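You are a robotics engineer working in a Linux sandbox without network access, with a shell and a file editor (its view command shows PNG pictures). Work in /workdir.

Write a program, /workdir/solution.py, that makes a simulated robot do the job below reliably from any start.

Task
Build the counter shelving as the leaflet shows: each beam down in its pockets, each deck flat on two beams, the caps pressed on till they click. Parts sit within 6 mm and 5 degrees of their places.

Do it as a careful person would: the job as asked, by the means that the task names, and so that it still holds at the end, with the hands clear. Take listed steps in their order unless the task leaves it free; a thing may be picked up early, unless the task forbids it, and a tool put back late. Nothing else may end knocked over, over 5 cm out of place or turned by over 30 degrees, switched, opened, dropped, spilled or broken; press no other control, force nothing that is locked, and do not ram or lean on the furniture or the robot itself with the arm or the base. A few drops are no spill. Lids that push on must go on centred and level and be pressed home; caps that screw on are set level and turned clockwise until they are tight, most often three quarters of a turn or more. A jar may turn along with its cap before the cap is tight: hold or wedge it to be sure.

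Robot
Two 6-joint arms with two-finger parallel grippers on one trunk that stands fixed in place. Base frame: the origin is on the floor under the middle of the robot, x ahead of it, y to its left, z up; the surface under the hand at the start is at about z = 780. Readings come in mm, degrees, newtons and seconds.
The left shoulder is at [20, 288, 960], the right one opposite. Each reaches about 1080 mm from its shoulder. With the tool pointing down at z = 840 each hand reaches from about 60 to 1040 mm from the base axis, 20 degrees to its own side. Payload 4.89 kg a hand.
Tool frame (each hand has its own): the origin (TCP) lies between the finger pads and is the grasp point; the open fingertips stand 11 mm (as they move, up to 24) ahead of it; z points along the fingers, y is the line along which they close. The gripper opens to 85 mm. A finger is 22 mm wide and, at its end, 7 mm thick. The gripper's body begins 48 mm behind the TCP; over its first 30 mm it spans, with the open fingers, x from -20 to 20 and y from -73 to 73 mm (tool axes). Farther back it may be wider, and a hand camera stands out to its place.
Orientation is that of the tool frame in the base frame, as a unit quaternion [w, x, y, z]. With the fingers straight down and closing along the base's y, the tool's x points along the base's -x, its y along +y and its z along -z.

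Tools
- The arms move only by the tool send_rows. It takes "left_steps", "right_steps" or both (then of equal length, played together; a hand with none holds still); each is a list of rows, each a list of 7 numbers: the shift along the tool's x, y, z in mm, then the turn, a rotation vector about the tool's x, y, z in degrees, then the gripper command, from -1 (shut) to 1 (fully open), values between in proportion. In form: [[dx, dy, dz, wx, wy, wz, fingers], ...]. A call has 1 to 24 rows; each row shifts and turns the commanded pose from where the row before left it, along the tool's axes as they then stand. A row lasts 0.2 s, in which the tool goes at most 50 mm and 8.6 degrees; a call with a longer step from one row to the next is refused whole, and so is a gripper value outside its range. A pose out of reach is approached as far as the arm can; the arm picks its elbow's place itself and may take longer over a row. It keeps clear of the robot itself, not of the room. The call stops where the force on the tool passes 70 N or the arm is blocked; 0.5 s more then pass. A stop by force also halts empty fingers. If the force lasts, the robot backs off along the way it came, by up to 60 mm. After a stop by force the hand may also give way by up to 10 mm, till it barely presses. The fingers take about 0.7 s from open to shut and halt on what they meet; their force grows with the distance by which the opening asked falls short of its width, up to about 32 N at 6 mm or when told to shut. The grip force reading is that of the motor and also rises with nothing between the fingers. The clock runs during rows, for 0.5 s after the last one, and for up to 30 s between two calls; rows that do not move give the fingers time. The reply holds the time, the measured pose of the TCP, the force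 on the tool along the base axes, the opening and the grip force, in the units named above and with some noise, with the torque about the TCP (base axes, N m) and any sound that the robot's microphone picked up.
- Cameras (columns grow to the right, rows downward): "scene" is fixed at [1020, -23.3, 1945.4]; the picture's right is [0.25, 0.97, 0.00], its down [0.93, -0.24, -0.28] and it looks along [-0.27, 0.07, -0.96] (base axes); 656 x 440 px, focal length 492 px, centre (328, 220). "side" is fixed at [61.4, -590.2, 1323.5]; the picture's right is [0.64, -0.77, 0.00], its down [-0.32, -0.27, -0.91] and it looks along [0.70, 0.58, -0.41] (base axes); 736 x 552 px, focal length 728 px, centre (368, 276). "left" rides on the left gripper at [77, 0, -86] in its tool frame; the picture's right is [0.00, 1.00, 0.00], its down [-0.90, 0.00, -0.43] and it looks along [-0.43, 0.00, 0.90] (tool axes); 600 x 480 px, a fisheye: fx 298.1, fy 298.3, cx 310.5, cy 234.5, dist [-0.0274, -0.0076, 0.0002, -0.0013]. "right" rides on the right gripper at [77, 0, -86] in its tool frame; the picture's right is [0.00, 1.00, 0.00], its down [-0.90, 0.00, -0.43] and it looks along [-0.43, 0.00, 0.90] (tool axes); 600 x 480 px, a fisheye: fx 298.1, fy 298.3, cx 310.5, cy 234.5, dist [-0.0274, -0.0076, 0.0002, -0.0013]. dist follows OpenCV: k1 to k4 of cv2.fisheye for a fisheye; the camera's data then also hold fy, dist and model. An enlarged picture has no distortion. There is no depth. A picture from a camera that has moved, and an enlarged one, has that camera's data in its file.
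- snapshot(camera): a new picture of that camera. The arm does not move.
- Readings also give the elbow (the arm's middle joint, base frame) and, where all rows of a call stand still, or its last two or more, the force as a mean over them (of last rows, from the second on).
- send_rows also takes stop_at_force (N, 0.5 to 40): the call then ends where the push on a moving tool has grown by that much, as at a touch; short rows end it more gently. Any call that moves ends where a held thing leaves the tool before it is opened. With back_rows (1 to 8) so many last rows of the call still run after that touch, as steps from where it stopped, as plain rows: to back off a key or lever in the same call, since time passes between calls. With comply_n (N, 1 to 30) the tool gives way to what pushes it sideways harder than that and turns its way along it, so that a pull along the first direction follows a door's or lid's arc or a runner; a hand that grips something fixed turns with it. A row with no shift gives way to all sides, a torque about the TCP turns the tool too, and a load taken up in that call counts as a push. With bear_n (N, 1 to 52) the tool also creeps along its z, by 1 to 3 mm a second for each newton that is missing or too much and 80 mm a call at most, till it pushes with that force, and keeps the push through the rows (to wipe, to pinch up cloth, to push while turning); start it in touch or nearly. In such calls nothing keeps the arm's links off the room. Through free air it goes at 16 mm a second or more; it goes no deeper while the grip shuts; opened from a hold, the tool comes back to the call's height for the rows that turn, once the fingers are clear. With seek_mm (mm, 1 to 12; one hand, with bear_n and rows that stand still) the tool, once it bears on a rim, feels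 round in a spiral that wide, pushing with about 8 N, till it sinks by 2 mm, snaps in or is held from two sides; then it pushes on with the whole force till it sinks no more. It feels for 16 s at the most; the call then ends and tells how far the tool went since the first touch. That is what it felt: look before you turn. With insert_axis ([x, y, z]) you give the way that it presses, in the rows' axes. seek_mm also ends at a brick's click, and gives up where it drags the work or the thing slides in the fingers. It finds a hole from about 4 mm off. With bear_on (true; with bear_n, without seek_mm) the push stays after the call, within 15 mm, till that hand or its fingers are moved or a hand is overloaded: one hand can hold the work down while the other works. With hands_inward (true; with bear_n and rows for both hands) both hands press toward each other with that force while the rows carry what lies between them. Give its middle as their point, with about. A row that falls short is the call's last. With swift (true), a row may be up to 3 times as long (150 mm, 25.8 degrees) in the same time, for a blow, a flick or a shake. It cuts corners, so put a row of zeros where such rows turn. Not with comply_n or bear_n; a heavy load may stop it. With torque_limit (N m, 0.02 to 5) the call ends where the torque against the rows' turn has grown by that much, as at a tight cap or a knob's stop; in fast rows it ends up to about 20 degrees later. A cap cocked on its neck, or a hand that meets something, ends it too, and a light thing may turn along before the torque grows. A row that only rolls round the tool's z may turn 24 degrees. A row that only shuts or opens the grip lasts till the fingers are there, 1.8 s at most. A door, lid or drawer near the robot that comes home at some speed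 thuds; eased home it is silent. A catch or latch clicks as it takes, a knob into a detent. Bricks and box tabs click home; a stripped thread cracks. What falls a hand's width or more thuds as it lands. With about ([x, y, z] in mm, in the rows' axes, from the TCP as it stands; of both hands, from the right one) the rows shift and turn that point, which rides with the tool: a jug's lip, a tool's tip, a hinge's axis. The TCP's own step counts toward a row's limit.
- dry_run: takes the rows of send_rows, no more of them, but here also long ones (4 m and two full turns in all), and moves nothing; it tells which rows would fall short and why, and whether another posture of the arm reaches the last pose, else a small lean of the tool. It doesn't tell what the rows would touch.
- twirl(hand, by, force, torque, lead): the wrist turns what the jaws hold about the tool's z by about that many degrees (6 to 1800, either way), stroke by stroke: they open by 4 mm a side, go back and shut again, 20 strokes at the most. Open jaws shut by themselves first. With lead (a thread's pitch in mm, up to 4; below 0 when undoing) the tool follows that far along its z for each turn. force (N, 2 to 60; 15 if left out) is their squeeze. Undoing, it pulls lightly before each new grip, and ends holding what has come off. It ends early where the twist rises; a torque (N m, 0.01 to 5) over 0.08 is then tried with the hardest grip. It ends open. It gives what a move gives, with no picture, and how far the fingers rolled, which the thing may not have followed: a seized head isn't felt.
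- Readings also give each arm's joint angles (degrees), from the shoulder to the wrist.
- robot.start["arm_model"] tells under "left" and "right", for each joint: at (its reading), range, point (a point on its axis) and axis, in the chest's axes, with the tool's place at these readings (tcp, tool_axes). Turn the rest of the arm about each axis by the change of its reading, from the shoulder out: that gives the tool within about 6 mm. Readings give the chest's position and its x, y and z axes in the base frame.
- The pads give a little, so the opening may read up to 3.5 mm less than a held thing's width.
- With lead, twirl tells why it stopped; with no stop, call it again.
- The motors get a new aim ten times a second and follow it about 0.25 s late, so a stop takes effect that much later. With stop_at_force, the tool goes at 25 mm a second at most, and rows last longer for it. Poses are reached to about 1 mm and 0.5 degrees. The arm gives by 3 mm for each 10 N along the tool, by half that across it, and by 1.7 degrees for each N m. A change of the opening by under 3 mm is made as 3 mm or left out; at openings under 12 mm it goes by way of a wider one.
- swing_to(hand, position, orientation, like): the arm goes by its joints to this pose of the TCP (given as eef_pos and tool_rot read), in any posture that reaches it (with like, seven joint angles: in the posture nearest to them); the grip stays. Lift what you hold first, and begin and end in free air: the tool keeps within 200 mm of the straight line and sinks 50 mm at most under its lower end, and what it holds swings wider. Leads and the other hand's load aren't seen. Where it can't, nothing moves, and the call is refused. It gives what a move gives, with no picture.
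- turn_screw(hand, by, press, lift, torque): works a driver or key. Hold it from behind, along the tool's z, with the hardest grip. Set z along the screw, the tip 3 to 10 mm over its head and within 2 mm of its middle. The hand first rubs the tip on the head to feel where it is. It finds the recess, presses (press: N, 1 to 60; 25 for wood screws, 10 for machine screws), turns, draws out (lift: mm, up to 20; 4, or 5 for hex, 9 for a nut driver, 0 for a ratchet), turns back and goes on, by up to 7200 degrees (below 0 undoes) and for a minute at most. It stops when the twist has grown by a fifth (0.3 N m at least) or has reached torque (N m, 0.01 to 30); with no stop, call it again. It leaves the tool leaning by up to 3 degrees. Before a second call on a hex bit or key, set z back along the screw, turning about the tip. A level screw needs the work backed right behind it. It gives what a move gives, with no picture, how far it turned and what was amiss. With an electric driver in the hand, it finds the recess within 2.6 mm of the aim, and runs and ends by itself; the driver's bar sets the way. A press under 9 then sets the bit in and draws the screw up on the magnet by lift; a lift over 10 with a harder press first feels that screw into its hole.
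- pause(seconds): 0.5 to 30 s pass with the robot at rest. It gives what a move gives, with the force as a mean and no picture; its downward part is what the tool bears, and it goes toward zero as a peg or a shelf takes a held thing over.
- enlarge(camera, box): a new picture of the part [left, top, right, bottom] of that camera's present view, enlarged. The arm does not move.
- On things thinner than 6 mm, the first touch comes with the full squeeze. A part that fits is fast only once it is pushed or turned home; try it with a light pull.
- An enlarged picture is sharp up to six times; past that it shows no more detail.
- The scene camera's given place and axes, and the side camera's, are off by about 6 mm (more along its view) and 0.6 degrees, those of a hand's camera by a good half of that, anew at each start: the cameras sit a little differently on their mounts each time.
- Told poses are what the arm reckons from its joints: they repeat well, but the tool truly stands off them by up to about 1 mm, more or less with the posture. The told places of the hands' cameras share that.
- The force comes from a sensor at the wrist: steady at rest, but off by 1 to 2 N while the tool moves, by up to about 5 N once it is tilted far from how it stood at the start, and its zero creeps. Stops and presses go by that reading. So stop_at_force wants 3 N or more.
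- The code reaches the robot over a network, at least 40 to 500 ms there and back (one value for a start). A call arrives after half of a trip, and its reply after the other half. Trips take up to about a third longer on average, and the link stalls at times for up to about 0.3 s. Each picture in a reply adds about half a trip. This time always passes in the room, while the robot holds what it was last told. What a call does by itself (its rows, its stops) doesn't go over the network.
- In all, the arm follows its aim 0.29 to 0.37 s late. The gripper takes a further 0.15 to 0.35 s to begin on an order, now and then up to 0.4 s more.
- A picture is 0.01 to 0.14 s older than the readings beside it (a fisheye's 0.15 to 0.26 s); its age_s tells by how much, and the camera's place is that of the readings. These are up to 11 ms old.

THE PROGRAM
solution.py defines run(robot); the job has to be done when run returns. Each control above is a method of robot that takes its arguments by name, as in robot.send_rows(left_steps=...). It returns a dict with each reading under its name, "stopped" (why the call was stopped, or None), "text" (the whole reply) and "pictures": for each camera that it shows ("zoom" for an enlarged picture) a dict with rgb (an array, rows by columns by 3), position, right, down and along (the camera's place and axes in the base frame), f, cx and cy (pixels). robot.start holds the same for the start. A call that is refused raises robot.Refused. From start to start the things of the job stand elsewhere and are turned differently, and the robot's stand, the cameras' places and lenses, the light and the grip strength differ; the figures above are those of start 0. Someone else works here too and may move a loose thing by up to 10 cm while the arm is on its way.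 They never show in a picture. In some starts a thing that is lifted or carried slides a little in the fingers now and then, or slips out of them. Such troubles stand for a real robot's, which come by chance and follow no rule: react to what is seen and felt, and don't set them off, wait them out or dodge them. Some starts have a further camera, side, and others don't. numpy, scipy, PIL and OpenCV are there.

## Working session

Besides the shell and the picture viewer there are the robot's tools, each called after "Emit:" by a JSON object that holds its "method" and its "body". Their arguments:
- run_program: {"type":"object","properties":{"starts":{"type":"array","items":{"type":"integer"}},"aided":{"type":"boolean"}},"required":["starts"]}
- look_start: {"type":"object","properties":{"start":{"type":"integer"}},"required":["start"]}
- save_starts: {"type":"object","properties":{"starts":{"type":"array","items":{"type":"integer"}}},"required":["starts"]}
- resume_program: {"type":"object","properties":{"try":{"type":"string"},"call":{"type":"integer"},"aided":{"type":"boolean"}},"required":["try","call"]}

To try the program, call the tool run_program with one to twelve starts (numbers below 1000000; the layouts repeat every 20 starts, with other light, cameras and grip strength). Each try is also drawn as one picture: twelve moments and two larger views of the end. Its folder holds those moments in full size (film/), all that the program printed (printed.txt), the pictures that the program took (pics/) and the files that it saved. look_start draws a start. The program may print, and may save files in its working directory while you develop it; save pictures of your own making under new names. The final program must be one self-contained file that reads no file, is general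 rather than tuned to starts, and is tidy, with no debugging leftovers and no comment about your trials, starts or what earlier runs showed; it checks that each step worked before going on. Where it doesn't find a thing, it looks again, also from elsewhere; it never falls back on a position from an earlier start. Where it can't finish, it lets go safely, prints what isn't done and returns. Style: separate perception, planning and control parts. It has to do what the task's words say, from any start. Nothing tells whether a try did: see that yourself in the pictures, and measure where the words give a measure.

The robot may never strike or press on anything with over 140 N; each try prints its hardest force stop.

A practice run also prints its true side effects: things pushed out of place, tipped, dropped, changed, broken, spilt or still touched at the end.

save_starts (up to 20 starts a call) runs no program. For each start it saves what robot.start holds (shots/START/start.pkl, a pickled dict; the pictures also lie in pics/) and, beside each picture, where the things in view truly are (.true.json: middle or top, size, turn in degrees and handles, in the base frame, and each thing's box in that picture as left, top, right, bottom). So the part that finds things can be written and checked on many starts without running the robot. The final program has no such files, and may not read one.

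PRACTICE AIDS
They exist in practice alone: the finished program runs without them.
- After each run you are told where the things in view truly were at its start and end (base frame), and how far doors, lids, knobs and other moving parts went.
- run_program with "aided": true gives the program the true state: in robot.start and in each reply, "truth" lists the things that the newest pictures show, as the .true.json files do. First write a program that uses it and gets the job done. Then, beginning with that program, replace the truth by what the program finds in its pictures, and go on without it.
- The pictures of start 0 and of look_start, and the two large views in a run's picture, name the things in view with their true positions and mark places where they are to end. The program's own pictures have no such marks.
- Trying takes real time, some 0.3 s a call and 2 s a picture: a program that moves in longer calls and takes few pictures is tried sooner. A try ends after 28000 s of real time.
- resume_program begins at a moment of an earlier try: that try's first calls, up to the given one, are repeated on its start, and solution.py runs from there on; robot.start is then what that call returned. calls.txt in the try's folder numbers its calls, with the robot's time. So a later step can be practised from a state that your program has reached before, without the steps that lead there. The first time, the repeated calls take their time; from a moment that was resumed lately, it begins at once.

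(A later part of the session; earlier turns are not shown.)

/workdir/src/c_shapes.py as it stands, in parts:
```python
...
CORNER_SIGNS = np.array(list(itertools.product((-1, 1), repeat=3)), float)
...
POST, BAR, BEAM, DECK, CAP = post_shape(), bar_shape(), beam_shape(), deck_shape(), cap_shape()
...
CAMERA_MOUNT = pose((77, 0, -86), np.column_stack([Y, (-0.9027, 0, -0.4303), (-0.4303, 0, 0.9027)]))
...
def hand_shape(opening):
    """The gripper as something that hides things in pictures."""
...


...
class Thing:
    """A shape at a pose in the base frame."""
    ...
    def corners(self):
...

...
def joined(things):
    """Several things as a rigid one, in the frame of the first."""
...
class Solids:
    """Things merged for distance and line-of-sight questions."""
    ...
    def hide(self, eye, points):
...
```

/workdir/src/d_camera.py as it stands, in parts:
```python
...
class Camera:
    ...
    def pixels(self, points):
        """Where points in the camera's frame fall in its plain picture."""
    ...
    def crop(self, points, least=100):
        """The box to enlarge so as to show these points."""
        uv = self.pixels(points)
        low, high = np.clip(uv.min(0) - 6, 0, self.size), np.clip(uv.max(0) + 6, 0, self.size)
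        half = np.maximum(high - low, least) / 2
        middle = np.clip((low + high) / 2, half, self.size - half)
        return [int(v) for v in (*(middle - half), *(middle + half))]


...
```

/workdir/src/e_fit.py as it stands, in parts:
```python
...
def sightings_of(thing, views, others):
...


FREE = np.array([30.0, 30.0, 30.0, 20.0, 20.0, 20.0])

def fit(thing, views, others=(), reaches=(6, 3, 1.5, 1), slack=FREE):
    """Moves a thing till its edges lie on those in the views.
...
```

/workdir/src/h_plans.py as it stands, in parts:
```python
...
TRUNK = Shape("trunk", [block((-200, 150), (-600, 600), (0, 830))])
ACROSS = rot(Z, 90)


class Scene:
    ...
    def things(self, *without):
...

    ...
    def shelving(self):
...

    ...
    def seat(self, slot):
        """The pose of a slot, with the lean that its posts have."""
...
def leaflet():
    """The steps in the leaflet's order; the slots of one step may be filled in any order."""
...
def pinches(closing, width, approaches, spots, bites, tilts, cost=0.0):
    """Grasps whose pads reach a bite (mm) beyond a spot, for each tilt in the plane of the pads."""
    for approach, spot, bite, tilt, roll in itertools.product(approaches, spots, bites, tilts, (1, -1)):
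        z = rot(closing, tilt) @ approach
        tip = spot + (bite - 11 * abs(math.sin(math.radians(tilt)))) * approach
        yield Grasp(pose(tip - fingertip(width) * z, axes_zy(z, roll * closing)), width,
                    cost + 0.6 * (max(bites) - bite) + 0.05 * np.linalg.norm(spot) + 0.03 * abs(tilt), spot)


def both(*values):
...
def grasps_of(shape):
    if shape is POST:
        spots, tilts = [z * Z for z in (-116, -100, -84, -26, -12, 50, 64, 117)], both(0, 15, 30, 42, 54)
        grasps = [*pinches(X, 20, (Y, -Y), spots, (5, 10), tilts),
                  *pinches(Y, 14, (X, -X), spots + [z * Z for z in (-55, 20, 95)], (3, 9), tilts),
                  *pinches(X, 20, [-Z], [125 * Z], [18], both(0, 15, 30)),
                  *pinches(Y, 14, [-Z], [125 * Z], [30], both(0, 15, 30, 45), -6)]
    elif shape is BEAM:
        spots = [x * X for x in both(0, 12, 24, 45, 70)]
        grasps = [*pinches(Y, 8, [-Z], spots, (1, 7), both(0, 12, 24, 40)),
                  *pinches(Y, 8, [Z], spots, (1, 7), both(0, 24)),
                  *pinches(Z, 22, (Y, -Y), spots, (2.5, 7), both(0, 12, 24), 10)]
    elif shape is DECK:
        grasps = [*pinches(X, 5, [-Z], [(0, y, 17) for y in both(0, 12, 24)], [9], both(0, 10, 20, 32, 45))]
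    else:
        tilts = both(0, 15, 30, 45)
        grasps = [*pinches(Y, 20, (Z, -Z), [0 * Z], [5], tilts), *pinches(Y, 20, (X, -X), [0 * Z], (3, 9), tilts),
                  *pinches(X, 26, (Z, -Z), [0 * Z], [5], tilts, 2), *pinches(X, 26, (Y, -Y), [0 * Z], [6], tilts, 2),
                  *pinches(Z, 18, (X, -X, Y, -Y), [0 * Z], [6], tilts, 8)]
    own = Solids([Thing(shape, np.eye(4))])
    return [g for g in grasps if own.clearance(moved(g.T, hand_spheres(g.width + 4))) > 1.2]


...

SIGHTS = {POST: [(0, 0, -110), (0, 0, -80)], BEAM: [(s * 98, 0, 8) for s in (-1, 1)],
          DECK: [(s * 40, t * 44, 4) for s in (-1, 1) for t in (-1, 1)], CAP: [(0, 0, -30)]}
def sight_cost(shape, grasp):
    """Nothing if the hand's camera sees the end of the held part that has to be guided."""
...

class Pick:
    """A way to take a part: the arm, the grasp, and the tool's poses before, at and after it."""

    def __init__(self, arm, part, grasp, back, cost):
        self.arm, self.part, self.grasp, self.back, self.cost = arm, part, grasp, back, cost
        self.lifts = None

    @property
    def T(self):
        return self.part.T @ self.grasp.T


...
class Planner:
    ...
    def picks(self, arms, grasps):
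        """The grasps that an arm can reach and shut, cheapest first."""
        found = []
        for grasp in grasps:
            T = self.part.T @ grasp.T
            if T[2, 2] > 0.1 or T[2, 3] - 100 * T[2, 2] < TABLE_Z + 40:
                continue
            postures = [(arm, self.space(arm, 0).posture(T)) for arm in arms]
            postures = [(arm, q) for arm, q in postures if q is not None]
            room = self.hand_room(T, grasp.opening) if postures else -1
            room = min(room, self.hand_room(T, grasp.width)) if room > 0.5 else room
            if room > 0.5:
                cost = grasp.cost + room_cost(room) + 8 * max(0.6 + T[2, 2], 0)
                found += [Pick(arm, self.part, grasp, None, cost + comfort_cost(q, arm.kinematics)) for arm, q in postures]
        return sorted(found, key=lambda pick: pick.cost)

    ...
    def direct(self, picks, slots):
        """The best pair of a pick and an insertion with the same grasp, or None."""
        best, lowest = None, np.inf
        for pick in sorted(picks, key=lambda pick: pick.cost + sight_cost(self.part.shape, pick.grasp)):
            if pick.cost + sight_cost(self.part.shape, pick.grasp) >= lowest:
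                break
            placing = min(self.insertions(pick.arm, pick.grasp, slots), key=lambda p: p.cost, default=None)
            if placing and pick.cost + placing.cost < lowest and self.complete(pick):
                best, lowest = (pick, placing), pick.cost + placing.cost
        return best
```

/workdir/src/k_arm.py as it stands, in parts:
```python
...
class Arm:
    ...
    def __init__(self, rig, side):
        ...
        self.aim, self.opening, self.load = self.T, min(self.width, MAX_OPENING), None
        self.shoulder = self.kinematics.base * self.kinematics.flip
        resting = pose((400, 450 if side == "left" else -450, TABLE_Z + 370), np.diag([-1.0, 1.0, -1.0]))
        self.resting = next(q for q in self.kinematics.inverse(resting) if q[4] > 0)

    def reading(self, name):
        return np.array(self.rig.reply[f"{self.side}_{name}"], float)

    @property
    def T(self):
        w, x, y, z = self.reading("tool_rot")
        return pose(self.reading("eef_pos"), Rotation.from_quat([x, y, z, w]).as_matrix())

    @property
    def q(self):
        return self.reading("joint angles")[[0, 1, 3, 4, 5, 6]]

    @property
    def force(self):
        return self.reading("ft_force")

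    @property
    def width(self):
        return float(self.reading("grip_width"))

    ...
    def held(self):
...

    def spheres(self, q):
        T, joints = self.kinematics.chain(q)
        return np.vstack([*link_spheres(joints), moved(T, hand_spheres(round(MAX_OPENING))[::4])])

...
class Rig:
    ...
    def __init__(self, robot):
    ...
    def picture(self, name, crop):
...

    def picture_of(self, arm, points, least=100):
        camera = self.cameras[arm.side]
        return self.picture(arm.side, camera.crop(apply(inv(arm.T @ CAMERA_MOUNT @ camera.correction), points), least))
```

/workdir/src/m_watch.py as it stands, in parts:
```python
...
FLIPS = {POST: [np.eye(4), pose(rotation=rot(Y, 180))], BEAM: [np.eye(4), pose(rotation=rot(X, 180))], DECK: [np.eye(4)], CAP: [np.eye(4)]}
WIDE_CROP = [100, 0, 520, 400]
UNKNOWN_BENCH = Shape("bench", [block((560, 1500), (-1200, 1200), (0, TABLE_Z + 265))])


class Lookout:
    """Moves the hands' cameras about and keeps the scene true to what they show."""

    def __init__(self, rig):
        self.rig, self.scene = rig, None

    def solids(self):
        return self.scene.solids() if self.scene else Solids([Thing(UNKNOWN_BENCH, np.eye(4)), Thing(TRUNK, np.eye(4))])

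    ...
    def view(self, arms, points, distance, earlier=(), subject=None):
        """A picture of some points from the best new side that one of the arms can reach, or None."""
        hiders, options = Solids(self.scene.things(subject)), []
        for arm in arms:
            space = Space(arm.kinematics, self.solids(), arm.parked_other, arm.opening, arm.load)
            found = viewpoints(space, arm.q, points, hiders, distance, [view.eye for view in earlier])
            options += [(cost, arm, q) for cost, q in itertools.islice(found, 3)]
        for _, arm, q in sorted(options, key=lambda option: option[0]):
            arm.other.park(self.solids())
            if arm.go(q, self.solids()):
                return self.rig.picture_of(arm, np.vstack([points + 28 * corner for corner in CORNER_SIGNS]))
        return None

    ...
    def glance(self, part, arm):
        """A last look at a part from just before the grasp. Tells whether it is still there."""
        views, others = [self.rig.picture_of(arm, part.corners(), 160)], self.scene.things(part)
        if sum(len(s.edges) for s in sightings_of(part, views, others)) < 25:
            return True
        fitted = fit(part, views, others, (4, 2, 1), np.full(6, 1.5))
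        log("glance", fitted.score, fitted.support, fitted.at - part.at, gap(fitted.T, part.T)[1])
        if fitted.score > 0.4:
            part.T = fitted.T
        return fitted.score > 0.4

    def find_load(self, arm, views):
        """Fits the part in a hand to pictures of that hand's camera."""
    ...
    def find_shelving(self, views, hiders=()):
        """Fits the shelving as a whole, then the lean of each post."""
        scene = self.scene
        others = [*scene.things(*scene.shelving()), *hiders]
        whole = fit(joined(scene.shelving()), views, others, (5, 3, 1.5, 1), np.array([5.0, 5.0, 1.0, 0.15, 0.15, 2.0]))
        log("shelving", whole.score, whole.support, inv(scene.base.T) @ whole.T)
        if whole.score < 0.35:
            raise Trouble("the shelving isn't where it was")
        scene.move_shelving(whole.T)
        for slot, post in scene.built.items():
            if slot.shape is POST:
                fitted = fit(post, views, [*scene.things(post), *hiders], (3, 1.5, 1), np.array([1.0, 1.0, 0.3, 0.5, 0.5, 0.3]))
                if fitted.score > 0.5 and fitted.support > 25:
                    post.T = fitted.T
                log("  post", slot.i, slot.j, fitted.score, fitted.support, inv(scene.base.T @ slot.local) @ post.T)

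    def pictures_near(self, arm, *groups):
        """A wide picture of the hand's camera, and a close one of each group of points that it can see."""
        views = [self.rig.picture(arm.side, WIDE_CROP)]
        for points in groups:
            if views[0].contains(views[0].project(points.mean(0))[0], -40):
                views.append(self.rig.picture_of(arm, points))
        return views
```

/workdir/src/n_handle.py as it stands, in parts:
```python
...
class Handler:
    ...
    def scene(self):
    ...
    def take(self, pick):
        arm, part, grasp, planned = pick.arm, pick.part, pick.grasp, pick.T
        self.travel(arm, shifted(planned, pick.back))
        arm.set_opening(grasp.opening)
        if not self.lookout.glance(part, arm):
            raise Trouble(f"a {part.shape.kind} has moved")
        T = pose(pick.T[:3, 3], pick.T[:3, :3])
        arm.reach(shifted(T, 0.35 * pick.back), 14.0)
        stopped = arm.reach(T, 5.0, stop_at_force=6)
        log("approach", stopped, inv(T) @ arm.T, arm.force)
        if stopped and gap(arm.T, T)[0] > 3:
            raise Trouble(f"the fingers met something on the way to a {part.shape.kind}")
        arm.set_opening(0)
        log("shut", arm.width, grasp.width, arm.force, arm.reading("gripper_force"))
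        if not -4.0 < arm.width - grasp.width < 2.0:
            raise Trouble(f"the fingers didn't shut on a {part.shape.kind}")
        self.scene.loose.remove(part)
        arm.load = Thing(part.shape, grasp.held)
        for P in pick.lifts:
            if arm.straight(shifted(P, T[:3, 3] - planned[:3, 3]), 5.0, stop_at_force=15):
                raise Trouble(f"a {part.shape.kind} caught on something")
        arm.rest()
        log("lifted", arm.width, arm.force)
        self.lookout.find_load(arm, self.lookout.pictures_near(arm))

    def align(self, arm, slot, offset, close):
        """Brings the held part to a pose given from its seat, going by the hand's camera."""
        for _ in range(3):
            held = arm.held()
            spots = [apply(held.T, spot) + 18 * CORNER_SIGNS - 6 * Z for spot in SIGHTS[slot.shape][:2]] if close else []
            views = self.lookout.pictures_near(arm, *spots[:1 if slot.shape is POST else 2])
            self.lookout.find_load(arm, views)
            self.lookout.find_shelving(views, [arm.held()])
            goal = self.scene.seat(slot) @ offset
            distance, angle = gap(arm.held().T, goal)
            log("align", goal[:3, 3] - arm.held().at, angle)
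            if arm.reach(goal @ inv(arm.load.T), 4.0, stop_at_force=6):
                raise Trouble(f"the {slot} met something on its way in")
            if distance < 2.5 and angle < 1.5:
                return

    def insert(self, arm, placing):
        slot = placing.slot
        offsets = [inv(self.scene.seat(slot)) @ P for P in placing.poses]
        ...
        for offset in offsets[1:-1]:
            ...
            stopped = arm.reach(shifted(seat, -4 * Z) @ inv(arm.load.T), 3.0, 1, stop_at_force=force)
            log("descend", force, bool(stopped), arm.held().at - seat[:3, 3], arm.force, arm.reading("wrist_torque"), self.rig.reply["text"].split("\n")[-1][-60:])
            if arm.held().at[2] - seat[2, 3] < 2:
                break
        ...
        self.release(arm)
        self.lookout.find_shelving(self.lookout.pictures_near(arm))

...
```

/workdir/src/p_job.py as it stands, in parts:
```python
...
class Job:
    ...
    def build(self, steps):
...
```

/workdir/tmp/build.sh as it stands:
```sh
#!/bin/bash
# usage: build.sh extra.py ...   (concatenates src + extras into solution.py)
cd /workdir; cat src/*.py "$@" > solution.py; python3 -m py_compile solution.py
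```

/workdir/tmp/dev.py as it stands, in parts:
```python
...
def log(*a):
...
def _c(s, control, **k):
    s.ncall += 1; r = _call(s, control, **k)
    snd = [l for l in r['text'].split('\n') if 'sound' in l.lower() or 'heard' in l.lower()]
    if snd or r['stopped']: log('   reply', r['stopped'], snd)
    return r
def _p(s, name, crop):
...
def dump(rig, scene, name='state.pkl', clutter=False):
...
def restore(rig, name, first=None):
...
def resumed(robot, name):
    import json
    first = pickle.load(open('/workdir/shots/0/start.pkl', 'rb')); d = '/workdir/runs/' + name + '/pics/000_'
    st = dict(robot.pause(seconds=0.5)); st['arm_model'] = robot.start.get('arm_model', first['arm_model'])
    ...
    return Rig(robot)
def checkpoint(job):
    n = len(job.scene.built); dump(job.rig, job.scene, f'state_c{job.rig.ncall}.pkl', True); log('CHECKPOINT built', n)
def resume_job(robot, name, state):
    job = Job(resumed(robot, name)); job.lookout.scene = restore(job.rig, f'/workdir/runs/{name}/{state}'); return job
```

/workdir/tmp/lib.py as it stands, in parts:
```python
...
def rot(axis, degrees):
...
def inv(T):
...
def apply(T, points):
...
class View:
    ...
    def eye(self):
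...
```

```bash
cd /workdir
python3 - <<'EOF'
p='/workdir/src/h_plans.py'; s=open(p).read()
s=s.replace('''        spots, tilts = [z * Z for z in (-116, -100, -84, -26, -12, 50, 64, 117)], both(0, 15, 30, 42, 54)
        grasps = [*pinches(X, 20, (Y, -Y), spots, (5, 10), tilts),
                  *pinches(Y, 14, (X, -X), spots + [z * Z for z in (-55, 20, 95)], (3, 9), tilts),
                  *pinches(X, 20, [-Z], [125 * Z], [18], both(0, 15, 30)),
                  *pinches(Y, 14, [-Z], [125 * Z], [30], both(0, 15, 30, 45), -6)]''','''        spots, tilts = [z * Z for z in (-116, -100, -84, -28, -19, -10, 47, 56, 65, 117)], both(0, 15, 30, 42, 54)
        grasps = [*pinches(X, 20, (Y, -Y), spots, (5, 10), tilts),
                  *pinches(Y, 14, (X, -X), spots + [z * Z for z in (-55, 0, 20, 95)], (3, 9), tilts),
                  *pinches(Y, 14, [-Z], [125 * Z], [30], both(0, 15, 30, 45))]''')
s=s.replace('''    def __init__(self, arm, part, grasp, back, cost):
        self.arm, self.part, self.grasp, self.back, self.cost = arm, part, grasp, back, cost
        self.lifts = None
''','''    def __init__(self, arm, part, grasp, cost):
        self.arm, self.part, self.grasp, self.cost = arm, part, grasp, cost
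        self.back = self.lifts = None
''')
s=s.replace("Pick(arm, self.part, grasp, None, cost +","Pick(arm, self.part, grasp, cost +")
s=s.replace('''    @property
    def T(self):
        return self.part.T @ self.grasp.T
''','''    @property
    def T(self):
        return self.part.T @ self.grasp.T

    @property
    def firm(self):
        """Whether the fingers can hold the part against its weight without letting it swing."""
        return self.part.shape is not POST or np.linalg.norm((self.part.T[:3, :3] @ self.grasp.spot)[:2]) < LONGEST_LEVER
''')
s=s.replace('''                    cost + 0.6 * (max(bites) - bite) + 0.05 * np.linalg.norm(spot) + 0.03 * abs(tilt), spot)''','''                    cost + 0.6 * (max(bites) - bite) + 0.15 * min(np.linalg.norm(spot), 80) + 0.03 * abs(tilt), spot)''')
s=s.replace('''ACROSS = rot(Z, 90)
''','''ACROSS = rot(Z, 90)
LONGEST_LEVER = 70.0
''')
s=s.replace('''        for pick in sorted(picks, key=lambda pick: pick.cost + sight_cost(self.part.shape, pick.grasp)):
            if''','''        for pick in sorted((pick for pick in picks if pick.firm), key=lambda pick: pick.cost + sight_cost(self.part.shape, pick.grasp)):
            if''')
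open(p,'w').write(s)

p='/workdir/src/m_watch.py'; s=open(p).read()
i=s.index('    def pictures_near')
s=s[:i]+'''    def pictures_of(self, arm, *groups):
        """A picture from where the hand stands of each group of points that its camera can see."""
        pictures = (self.rig.picture_of(arm, points) for points in groups)
        return [picture for picture in pictures if picture]
'''
s=s.replace('''WIDE_CROP = [100, 0, 520, 400]
''','')
s=s.replace('''        views, others = [self.rig.picture_of(arm, part.corners(), 160)], self.scene.things(part)''','''        views, others = self.pictures_of(arm, padded(part.spheres()[:, :3], 20)), self.scene.things(part)''')
s=s.replace('''np.vstack([points + 28 * corner for corner in CORNER_SIGNS]))''','''padded(points, 28))''')
s=s.replace('''class Lookout:''','''def padded(points, margin):
    return (np.reshape(points, (-1, 1, 3)) + margin * CORNER_SIGNS).reshape(-1, 3)


class Lookout:''')
open(p,'w').write(s)

p='/workdir/src/k_arm.py'; s=open(p).read()
i=s.index('    def picture_of')
s=s[:i]+'''    def picture_of(self, arm, points):
        """An enlarged picture of those points that a hand's camera has in view, or None."""
        camera = self.cameras[arm.side]
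        crop = camera.crop(apply(inv(arm.T @ CAMERA_MOUNT @ camera.correction), points))
        return crop and self.picture(arm.side, crop)
'''
open(p,'w').write(s)

p='/workdir/src/d_camera.py'; s=open(p).read()
s=s.replace('''        """The box to enlarge so as to show these points."""
        uv = self.pixels(points)
        low, high = np.clip(uv.min(0) - 6, 0, self.size), np.clip(uv.max(0) + 6, 0, self.size)
''','''        """The box to enlarge so as to show these points, or None if they are out of view."""
        uv = self.pixels(points)
        uv = uv[(np.linalg.norm(uv - self.centre, axis=1) < 260) & (uv[:, 1] < 410)]
        if len(uv) < 0.2 * len(points):
            return None
        low, high = np.clip(uv.min(0) - 6, 0, self.size), np.clip(uv.max(0) + 6, 0, self.size)
''')
open(p,'w').write(s)

p='/workdir/src/n_handle.py'; s=open(p).read()
s=s.replace('''self.lookout.find_load(arm, self.lookout.pictures_near(arm))''','''self.lookout.find_load(arm, self.lookout.pictures_of(arm, padded(arm.held().spheres()[:, :3], 25)))''')
s=s.replace('''            spots = [apply(held.T, spot) + 18 * CORNER_SIGNS - 6 * Z for spot in SIGHTS[slot.shape][:2]] if close else []
            views = self.lookout.pictures_near(arm, *spots[:1 if slot.shape is POST else 2])
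''','''            spots = [padded(apply(held.T, spot) - 6 * Z, 20) for spot in SIGHTS[slot.shape][:2]] if close else []
            whole = np.vstack([padded(held.spheres()[::4, :3], 15), *(thing.corners() for thing in self.scene.shelving())])
            views = self.lookout.pictures_of(arm, whole, *spots[:1 if slot.shape is POST else 2])
''')
s=s.replace('''self.lookout.find_shelving(self.lookout.pictures_near(arm))''','''self.lookout.find_shelving(self.lookout.pictures_of(arm, np.vstack([thing.corners() for thing in self.scene.shelving()])))''')
open(p,'w').write(s)
EOF
cat > tmp/e6.py <<'EOF'

def run(robot):
    job=resume_job(robot,'016_start18','state_c28.pkl')
    job.build(leaflet()[:1])
EOF
tmp/build.sh tmp/dev.py tmp/e6.py
```

```text
(no output)
```

Emit:
{"method": "resume_program", "body": {"try": "016_start18", "call": 28}}

```text
start 18: the program crashed; ended at 153 s after 43 calls; force stops 0; side effects: post is still touched; picture: runs/018_start18/film.png
truly, at the start (base frame, mm): shelving post middle [938.0, -149.0, 795.0], turned 109.0 degrees; shelving post middle [730.0, -277.0, 812.0], turned -148.0 degrees; shelving post middle [874.0, -137.0, 825.0], turned -149.0 degrees; shelving post middle [982.0, -289.0, 905.0], turned 144.0 degrees; shelving beam middle [779.0, -180.0, 799.0], turned -90.0 degrees; shelving beam middle [748.0, -180.0, 800.0], turned -90.0 degrees; shelving beam middle [713.0, -180.0, 799.0], turned -90.0 degrees; shelving beam middle [680.0, -180.0, 799.0], turned -90.0 degrees; shelving beam middle [647.0, -180.0, 799.0], turned -90.0 degrees; shelving beam middle [614.0, -180.0, 799.0], turned -90.0 degrees; shelving deck middle [646.0, 475.0, 806.0], turned -90.0 degrees; shelving deck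 middle [760.0, 476.0, 806.0], turned -90.0 degrees; shelving deck middle [948.0, 428.0, 803.0], turned -5.0 degrees; post cap middle [633.0, 332.0, 797.0], turned -90.0 degrees; post cap middle [577.0, 337.0, 793.0], turned -12.0 degrees; post cap middle [634.0, -32.0, 797.0], turned -90.0 degrees
truly, at the end (base frame, mm): shelving post middle [938.0, -149.0, 795.0], turned 109.0 degrees; shelving post middle [699.0, 41.0, 996.0], turned 90.0 degrees; shelving post middle [698.0, 260.0, 921.0], turned 90.0 degrees; shelving post middle [982.0, -289.0, 905.0], turned 144.0 degrees; shelving beam middle [779.0, -180.0, 799.0], turned -90.0 degrees; shelving beam middle [746.0, -180.0, 799.0], turned -90.0 degrees; shelving beam middle [713.0, -180.0, 799.0], turned -90.0 degrees; shelving beam middle [680.0, -180.0, 799.0], turned -90.0 degrees; shelving beam middle [647.0, -180.0, 799.0], turned -90.0 degrees; shelving beam middle [614.0, -180.0, 799.0], turned -90.0 degrees; shelving deck middle [646.0, 475.0, 806.0], turned -90.0 degrees; shelving deck middle [760.0, 476.0, 806.0], turned -90.0 degrees; shelving deck middle [948.0, 428.0, 803.0], turned -5.0 degrees; post cap middle [633.0, 332.0, 797.0], turned -90.0 degrees; post cap middle [577.0, 337.0, 793.0], turned -12.0 degrees; post cap middle [634.0, -32.0, 797.0], turned -90.0 degrees
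Traceback (most recent call last):
  File "solution.py", line 2050, in run
    job.build(leaflet()[:1])
    ~~~~~~~~~^^^^^^^^^^^^^^^
  File "solution.py", line 1991, in build
    self.fill(slots)
    ~~~~~~~~~^^^^^^^
  File "solution.py", line 1986, in fill
    self.handler.insert(arm, placing)
    ~~~~~~~~~~~~~~~~~~~^^^^^^^^^^^^^^
  File "solution.py", line 1930, in insert
    self.align(arm, slot, offsets[0], False)
    ~~~~~~~~~~^^^^^^^^^^^^^^^^^^^^^^^^^^^^^^
  File "solution.py", line 1917, in align
    self.lookout.find_shelving(views, [arm.held()])
    ~~~~~~~~~~~~~~~~~~~~~~~~~~^^^^^^^^^^^^^^^^^^^^^
  File "solution.py", line 1850, in find_shelving
    raise Trouble("the shelving isn't where it was")
<run_path>.Trouble: the shelving isn't where it was
```

```bash
cd /workdir && cat runs/018_start18/log.txt | cut -c1-170
```

```text
c4 p2 t69 inspect post [874.0 -136.5 824.1] [0.81 0.81] [[1.85 0.86] [1.85 0.88]]
c4 p2 t69 PLAN post [873.8 -135.8 825.8 -88.0 -25.2 23.6] left [0.00 -15.5 72.3 -98.9 98.9 44.0] 14.7 rear left post 4.85
c7 p3 t77 glance 0.75 129.7 [-0.12 -0.40 -0.39] 0.21
c9 p3 t81 approach None [0.20 0.25 -0.59 -0.16 0.33 0.03] [-2.30 0.30 0.70]
c10 p3 t82 shut 20.0 20 [-2.30 0.40 0.40] 33.1
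c12 p3 t87 lifted 20.0 [-2.30 -0.30 -1.60]
c13 p4 t87 load 0.83 113.9 [0.15 0.92 -0.86 0.46 -0.51 0.03]
c15 p5 t92 load 0.87 121.2 [0.03 1.79 -0.37 -0.84 0.21 -0.05]
c15 p5 t92 shelving 0.64 33.1 [0.69 0.35 0.07 0.00 -0.00 -0.08]
c15 p5 t92 align [-1.37 1.18 0.21] 0.81
c19 p7 t96 load 0.84 154.3 [0.13 -0.28 0.20 0.02 -0.04 -0.04]
c19 p7 t96 shelving 0.63 74.1 [-0.08 -0.02 0.08 0.01 0.01 0.10]
c19 p7 t96 align [0.16 -0.00 0.31] 0.30
c21 p7 t102    reply stopped in row 17 (left hand): the force on the tool changed by as much as was asked; the commanded pose now lies on the row's line, as far along as 
c21 p7 t102 descend 6 True [0.53 -0.30 0.79] [-0.90 0.30 0.20] [-0.08 -0.18 -0.02] ose now lies on the row's line, as far along as the tool got
c24 p8 t106 shelving 0.61 219.2 [-0.22 0.42 1.05 0.02 0.01 0.07]
c24 p8 t106   post 1 1 0.85 120.9 [0.05 -0.48 0.05 0.00 0.03 180.0]
c24 p8 t106 CHECKPOINT built 1
c29 p10 t126 inspect post [732.2 -275.5 811.8] [0.77 0.78] [[2.83 22.9] [2.84 23.0]]
c29 p10 t126 PLAN post [730.5 -277.8 812.1 7.61 -96.3 -106.9] right [-0.00 21.4 -21.7 80.2 80.2 -61.5] 14.5 rear right post 0.00
c33 p11 t136 glance 0.77 106.4 [-0.65 0.69 -0.22] 0.09
c35 p11 t140 approach None [-0.08 0.40 -0.15 -0.09 -0.51 -0.00] [-0.20 -1.20 -0.60]
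c36 p11 t142 shut 20.0 20 [0.40 -1.10 -0.50] 32.9
c38 p11 t146 lifted 20.0 [-0.20 -1.40 -2.30]
c39 p12 t146 load 0.90 67.6 [0.11 -0.59 -0.09 0.26 -0.30 -0.04]
c42 p13 t153 load 0.91 66.3 [-0.06 0.94 -0.31 -0.05 0.02 -0.00]
c42 p13 t153 shelving 0.32 5.80 [0.25 -1.11 0.01 0.00 -0.00 -0.08]
```

```bash
cd /workdir && python3 tmp/mont.py tmp/m1.png 4 0.55 $(ls runs/018_start18/pics/*zoom.png | tail -13 | sed -n '5,8p;11,13p') runs/018_start18/film/11*.png
```

```text
(no output)
```

View /workdir/tmp/m1.png

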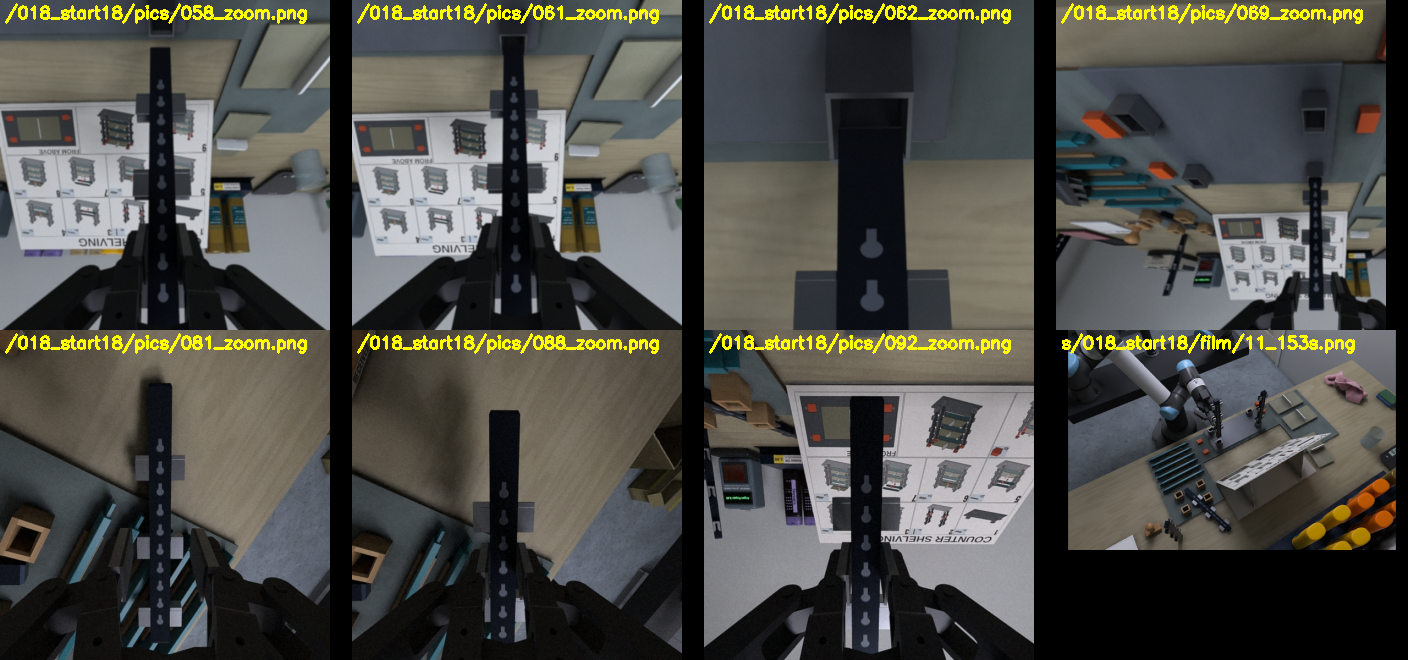

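```bash
cd /workdir && python3 - <<'EOF'
p='/workdir/src/h_plans.py'; s=open(p).read()
i=s.index('SIGHTS = '); j=s.index('class Pick:')
s=s[:i]+'''SIGHTS = {POST: [(0, 0, -132)], BEAM: [(s * 98, 0, -14) for s in (-1, 1)],
          DECK: [(s * 84, t * 40, -8) for s in (-1, 1) for t in (-1, 1)], CAP: [(0, 0, -22)]}


def sight_cost(shape, grasp):
    """Nothing if the hand's camera sees where the held part meets its seat."""
    points = apply(grasp.held, SIGHTS[shape])
    local = apply(inv(CAMERA_MOUNT), points)
    off = np.degrees(np.arctan2(np.linalg.norm(local[:, :2] * (0.8, 1), axis=1), local[:, 2]))
    off[Solids([Thing(hand_shape(grasp.width), np.eye(4))]).hide(CAMERA_MOUNT[:3, 3], points)] = 90
    return float(np.clip(2 * (off.min() - 36), 0, 20))


'''+s[j:]
open(p,'w').write(s)

p='/workdir/src/m_watch.py'; s=open(p).read()
s=s.replace('''        whole = fit(joined(scene.shelving()), views, others, (5, 3, 1.5, 1), np.array([5.0, 5.0, 1.0, 0.15, 0.15, 2.0]))
''','''        whole = joined(scene.shelving())
        if shown_edges(whole, views, others) < 35:
            log("shelving not in view")
            return
        whole = fit(whole, views, others, (5, 3, 1.5, 1), np.array([3.0, 3.0, 1.0, 0.15, 0.15, 1.0]))
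''')
s=s.replace('''        if sum(len(s.edges) for s in sightings_of(part, views, others)) < 25:''','''        if shown_edges(part, views, others) < 25:''')
open(p,'w').write(s)
p='/workdir/src/e_fit.py'; s=open(p).read()
s=s.replace('''FREE = np.array''','''def shown_edges(thing, views, others):
    return sum(len(s.edges) for s in sightings_of(thing, views, others))


FREE = np.array''')
open(p,'w').write(s)
p='/workdir/src/n_handle.py'; s=open(p).read()
s=s.replace('''            spots = [padded(apply(held.T, spot) - 6 * Z, 20) for spot in SIGHTS[slot.shape][:2]] if close else []
''','''            spots = [padded(spot, 22) for spot in apply(held.T, SIGHTS[slot.shape]) if close and arm.sees(spot)]
''')
s=s.replace('''*spots[:1 if slot.shape is POST else 2])''','''*spots[:2])''')
s=s.replace(''', self.rig.reply["text"].split("\\n")[-1][-60:])''',''')''')
open(p,'w').write(s)
p='/workdir/src/k_arm.py'; s=open(p).read()
s=s.replace('''    def spheres(self, q):''','''    def sees(self, point):
        """Whether the hand itself leaves its camera a clear line to a point."""
        return not Solids([Thing(hand_shape(round(self.width)), self.T)]).hide((self.T @ CAMERA_MOUNT)[:3, 3], point[None])[0]

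    def spheres(self, q):''')
open(p,'w').write(s)
p='/workdir/tmp/dev.py'; s=open(p).read()
s=s.replace('''    snd = [l for l in r['text'].split('\\n') if 'sound' in l.lower() or 'heard' in l.lower()]
    if snd or r['stopped']: log('   reply', r['stopped'], snd)''','''    extra = [l[:130] for l in r['text'].split('\\n') if not l.startswith(('time_s', 'left', 'right', 'chest')) and 'as much as was asked' not in l]
    if extra: log('   reply', extra, [k for k in r if not k.startswith(('time_s', 'left', 'right', 'chest', 'stopped', 'text', 'pictures'))])''')
open(p,'w').write(s)
EOF
cat > tmp/e6.py <<'EOF'

def run(robot):
    job=resume_job(robot,'018_start18','state_c24.pkl')
    job.build(leaflet()[:3])
EOF
sed -i "s#d = '/workdir/runs/' + name + '/pics/000_'#d = '/workdir/runs/' + name + '/pics/000_'; d = d if os.path.exists(d + 'left.json') else sorted(__import__('glob').glob('/workdir/runs/*_' + name.split('_')[1] + '/pics/000_left.json'))[-1][:-9]#" tmp/dev.py
tmp/build.sh tmp/dev.py tmp/e6.py; sed -n '28,30p;51,54p' runs/018_start18/calls.txt | cut -c1-100
```

```text
28 46.3 s enlarge
29 47.5 s pause
30 65.7 s send_rows
51 103.5 s send_rows
52 105.5 s send_rows
53 105.7 s enlarge
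54 119.2 s send_rows
```

```bash
cd /workdir && cp runs/018_start18/state_c24.pkl runs/018_start18/state_c53.pkl && python3 - <<'EOF'
p='/workdir/tmp/dev.py'; s=open(p).read()
i=s.index('def resume_job')
s=s[:i]+'''def resume_job(robot, name, call):
    job = Job(resumed(robot, name)); job.lookout.scene = restore(job.rig, f'/workdir/runs/{name}/state_c{call}.pkl'); job.rig.ncall = call + 1; return job
'''
s+='''def checkpoint(job):
    n = len(job.scene.built); dump(job.rig, job.scene, f'state_c{job.rig.ncall}.pkl', True); log('CHECKPOINT built', n)
''' if s.count('def checkpoint')==0 else ''
open(p,'w').write(s)
EOF
cat > tmp/e6.py <<'EOF'

def run(robot):
    job=resume_job(robot,'018_start18',53)
    job.build(leaflet()[:3])
EOF
tmp/build.sh tmp/dev.py tmp/e6.py; grep -c "def checkpoint" tmp/dev.py
```

```text
1
```

Emit:
{"method": "resume_program", "body": {"try": "018_start18", "call": 53}}

```text
start 18: the program crashed; ended at 322 s after 94 calls; force stops 0; side effects: beam is still touched; picture: runs/019_start18/film.png
truly, at the start (base frame, mm): shelving post middle [938.0, -149.0, 795.0], turned 109.0 degrees; shelving post middle [730.0, -277.0, 812.0], turned -148.0 degrees; shelving post middle [874.0, -137.0, 825.0], turned -149.0 degrees; shelving post middle [982.0, -289.0, 905.0], turned 144.0 degrees; shelving beam middle [779.0, -180.0, 799.0], turned -90.0 degrees; shelving beam middle [748.0, -180.0, 800.0], turned -90.0 degrees; shelving beam middle [713.0, -180.0, 799.0], turned -90.0 degrees; shelving beam middle [680.0, -180.0, 799.0], turned -90.0 degrees; shelving beam middle [647.0, -180.0, 799.0], turned -90.0 degrees; shelving beam middle [614.0, -180.0, 799.0], turned -90.0 degrees; shelving deck middle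 [646.0, 475.0, 806.0], turned -90.0 degrees; shelving deck middle [760.0, 476.0, 806.0], turned -90.0 degrees; shelving deck middle [948.0, 428.0, 803.0], turned -5.0 degrees; post cap middle [633.0, 332.0, 797.0], turned -90.0 degrees; post cap middle [577.0, 337.0, 793.0], turned -12.0 degrees; post cap middle [634.0, -32.0, 797.0], turned -90.0 degrees
truly, at the end (base frame, mm): shelving post middle [618.0, 260.0, 921.0], turned 90.0 degrees; shelving post middle [699.0, 40.0, 921.0], turned 90.0 degrees; shelving post middle [698.0, 260.0, 921.0], turned 90.0 degrees; shelving post middle [618.0, 40.0, 921.0], turned -90.0 degrees; shelving beam middle [779.0, -180.0, 799.0], turned -90.0 degrees; shelving beam middle [746.0, -180.0, 799.0], turned -90.0 degrees; shelving beam middle [713.0, -180.0, 799.0], turned -90.0 degrees; shelving beam middle [680.0, -180.0, 799.0], turned -90.0 degrees; shelving beam middle [647.0, -180.0, 799.0], turned -90.0 degrees; shelving beam middle [614.0, -179.0, 860.0], turned -89.0 degrees; shelving deck middle [646.0, 475.0, 806.0], turned -90.0 degrees; shelving deck middle [760.0, 476.0, 806.0], turned -90.0 degrees; shelving deck middle [948.0, 428.0, 803.0], turned -5.0 degrees; post cap middle [633.0, 332.0, 797.0], turned -90.0 degrees; post cap middle [577.0, 337.0, 793.0], turned -12.0 degrees; post cap middle [634.0, -32.0, 797.0], turned -90.0 degrees
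Traceback (most recent call last):
  File "solution.py", line 2062, in run
    job.build(leaflet()[:3])
    ~~~~~~~~~^^^^^^^^^^^^^^^
  File "solution.py", line 2003, in build
    self.fill(slots)
    ~~~~~~~~~^^^^^^^
  File "solution.py", line 1997, in fill
    placing = min(planner.insertions(arm, grasp, slots), key=lambda p: p.cost)
ValueError: min() iterable argument is empty
```

```bash
cd /workdir && cat runs/019_start18/log.txt | grep -v -e '  post' -e lifted | cut -c1-140
```

```text
c58 p2 t123 inspect post [732.2 -275.5 811.8] [0.72 0.72] [[2.12 22.9] [2.13 157.1]]
c58 p2 t123 PLAN post [730.7 -276.5 812.9 7.69 -96.3 -106.9] right [-0.00 21.4 -21.7 80.2 80.2 -61.5] 14.0 rear right post 0.00
c62 p3 t136 glance 0.78 119.4 [-0.53 -0.76 -0.83] 0.54
c64 p3 t141 approach None [-0.02 -0.20 0.04 0.13 0.17 0.04] [-0.30 -1.20 -0.70]
c65 p3 t142 shut 20.0 20 [-0.30 -1.10 -0.70] 32.8
c68 p4 t146 load 0.91 65.4 [0.31 -0.45 0.40 -0.38 -0.17 -0.03]
c71 p5 t153 load 0.91 67.2 [-0.45 0.97 -0.24 0.07 0.04 0.05]
c71 p5 t153 shelving not in view
c71 p5 t153 align [1.53 0.91 -0.12] 0.35
c75 p7 t157 load 0.91 76.5 [0.19 -0.01 -0.02 0.01 -0.02 0.01]
c75 p7 t157 shelving 0.67 58.0 [0.25 -0.95 -0.49 0.03 -0.01 -0.33]
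c75 p7 t157 align [-0.19 -1.31 -0.76] 0.48
c77 p7 t163 descend 6 True [-0.33 -0.18 0.38] [1.90 1.50 1.20] [-0.05 0.10 -0.28]
c80 p8 t167 shelving 0.80 248.6 [-2.08 0.30 0.08 0.04 0.00 0.36]
c80 p8 t167 CHECKPOINT built 2
c84 p10 t183 inspect post [937.6 -148.8 795.5] [0.74 0.74] [[1.41 0.46] [1.41 0.46]]
c84 p10 t183 PLAN post [937.3 -149.4 794.3 62.4 85.5 81.2] right [0.00 16.4 40.7 58.1 -58.1 75.7] 20.1 front left post 20.0
c88 p11 t193 glance 0.81 105.1 [-0.41 -0.41 0.05] 0.35
c90 p11 t198 approach None [0.93 0.63 0.05 0.21 -0.43 0.41] [-0.20 -0.50 0.20]
c91 p11 t199 shut 20.0 20 [0.30 0.10 0.30] 32.7
c94 p12 t203 load 0.85 56.7 [-0.26 -0.37 -0.94 -0.34 0.11 0.03]
c97 p13 t211 load 0.91 60.7 [0.34 0.55 0.65 -0.05 -0.02 -0.04]
c97 p13 t211 shelving 0.80 79.5 [-0.14 0.46 -0.56 0.02 0.01 0.20]
c97 p13 t211 align [1.20 0.85 -1.22] 0.33
c100 p14 t215 load 0.91 61.1 [-0.23 -0.22 -0.10 0.08 -0.16 0.02]
c100 p14 t215 shelving 0.84 113.4 [0.73 -0.86 -0.42 0.02 0.02 0.03]
c100 p14 t215 align [0.61 -0.89 0.17] 0.51
c102 p14 t220 descend 6 True [0.35 0.05 -0.33] [1.20 2.00 1.60] [0.06 0.14 -0.38]
c105 p15 t224 shelving 0.88 240.7 [0.56 -0.04 -0.22 -0.01 -0.02 -0.26]
c105 p15 t224 CHECKPOINT built 3
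c111 p17 t243 inspect post [981.6 -289.4 904.6] [0.80 0.80] [[0.09 0.31] [0.50 179.2]]
c111 p17 t243 PLAN post [981.6 -289.5 904.6 -0.01 -0.04 144.5] right [22.6 0.00 81.4 164.4 0.00 -73.2] 17.7 front right post 9.26
c114 p18 t253 glance 0.82 97.7 [0.47 -0.23 0.62] 0.34
c116 p18 t257 approach None [-0.61 0.53 0.58 0.16 -0.11 0.19] [0.70 0.30 -0.40]
c117 p18 t259 shut 14.0 14 [0.70 0.20 -0.40] 32.7
c122 p19 t266 load 0.85 90.6 [0.31 0.20 -0.38 0.02 -0.33 0.00]
c124 p20 t272 load 0.88 94.9 [-0.43 -0.64 0.09 0.07 0.07 -0.04]
c124 p20 t272 shelving 0.72 285.3 [-0.74 0.28 0.55 -0.10 0.00 0.01]
c124 p20 t272 align [0.79 -0.28 0.01] 0.28
c128 p22 t276 load 0.82 121.1 [0.29 -0.32 -0.08 -0.08 0.04 0.06]
c128 p22 t276 shelving 0.69 302.3 [0.09 -0.09 -0.06 -0.04 -0.01 -0.00]
c128 p22 t276 align [-0.44 0.08 0.24] 0.25
c130 p22 t281 descend 6 True [0.08 -0.12 0.22] [-0.40 0.90 1.50] [-0.06 -0.13 -0.13]
c133 p23 t285 shelving 0.72 337.3 [0.08 -0.19 0.13 -0.04 -0.01 -0.02]
c133 p23 t285 CHECKPOINT built 4
c138 p25 t302 inspect beam [613.6 -180.8 798.7] [0.72 0.72] [[1.74 3.11] [1.21 177.5]]
c138 p25 t302 PLAN beam [614.6 -179.5 799.1 -2.37 -2.10 90.1] left [6.90 0.00 25.3 179.0 0.00 18.8] 17.2 rear beam of level 1 1.57
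c141 p26 t312 glance 0.54 43.4 [-0.03 -0.21 0.11] 0.35
c143 p26 t316 approach None [-0.54 0.29 -0.68 0.33 -0.22 -0.01] [0.10 -0.20 -0.20]
c144 p26 t317 shut 8.00 8 [-0.40 -0.50 -0.40] 32.6
c147 p27 t322 load 0.73 41.9 [-0.86 0.54 -1.30 -0.10 -5.41 0.21]
```

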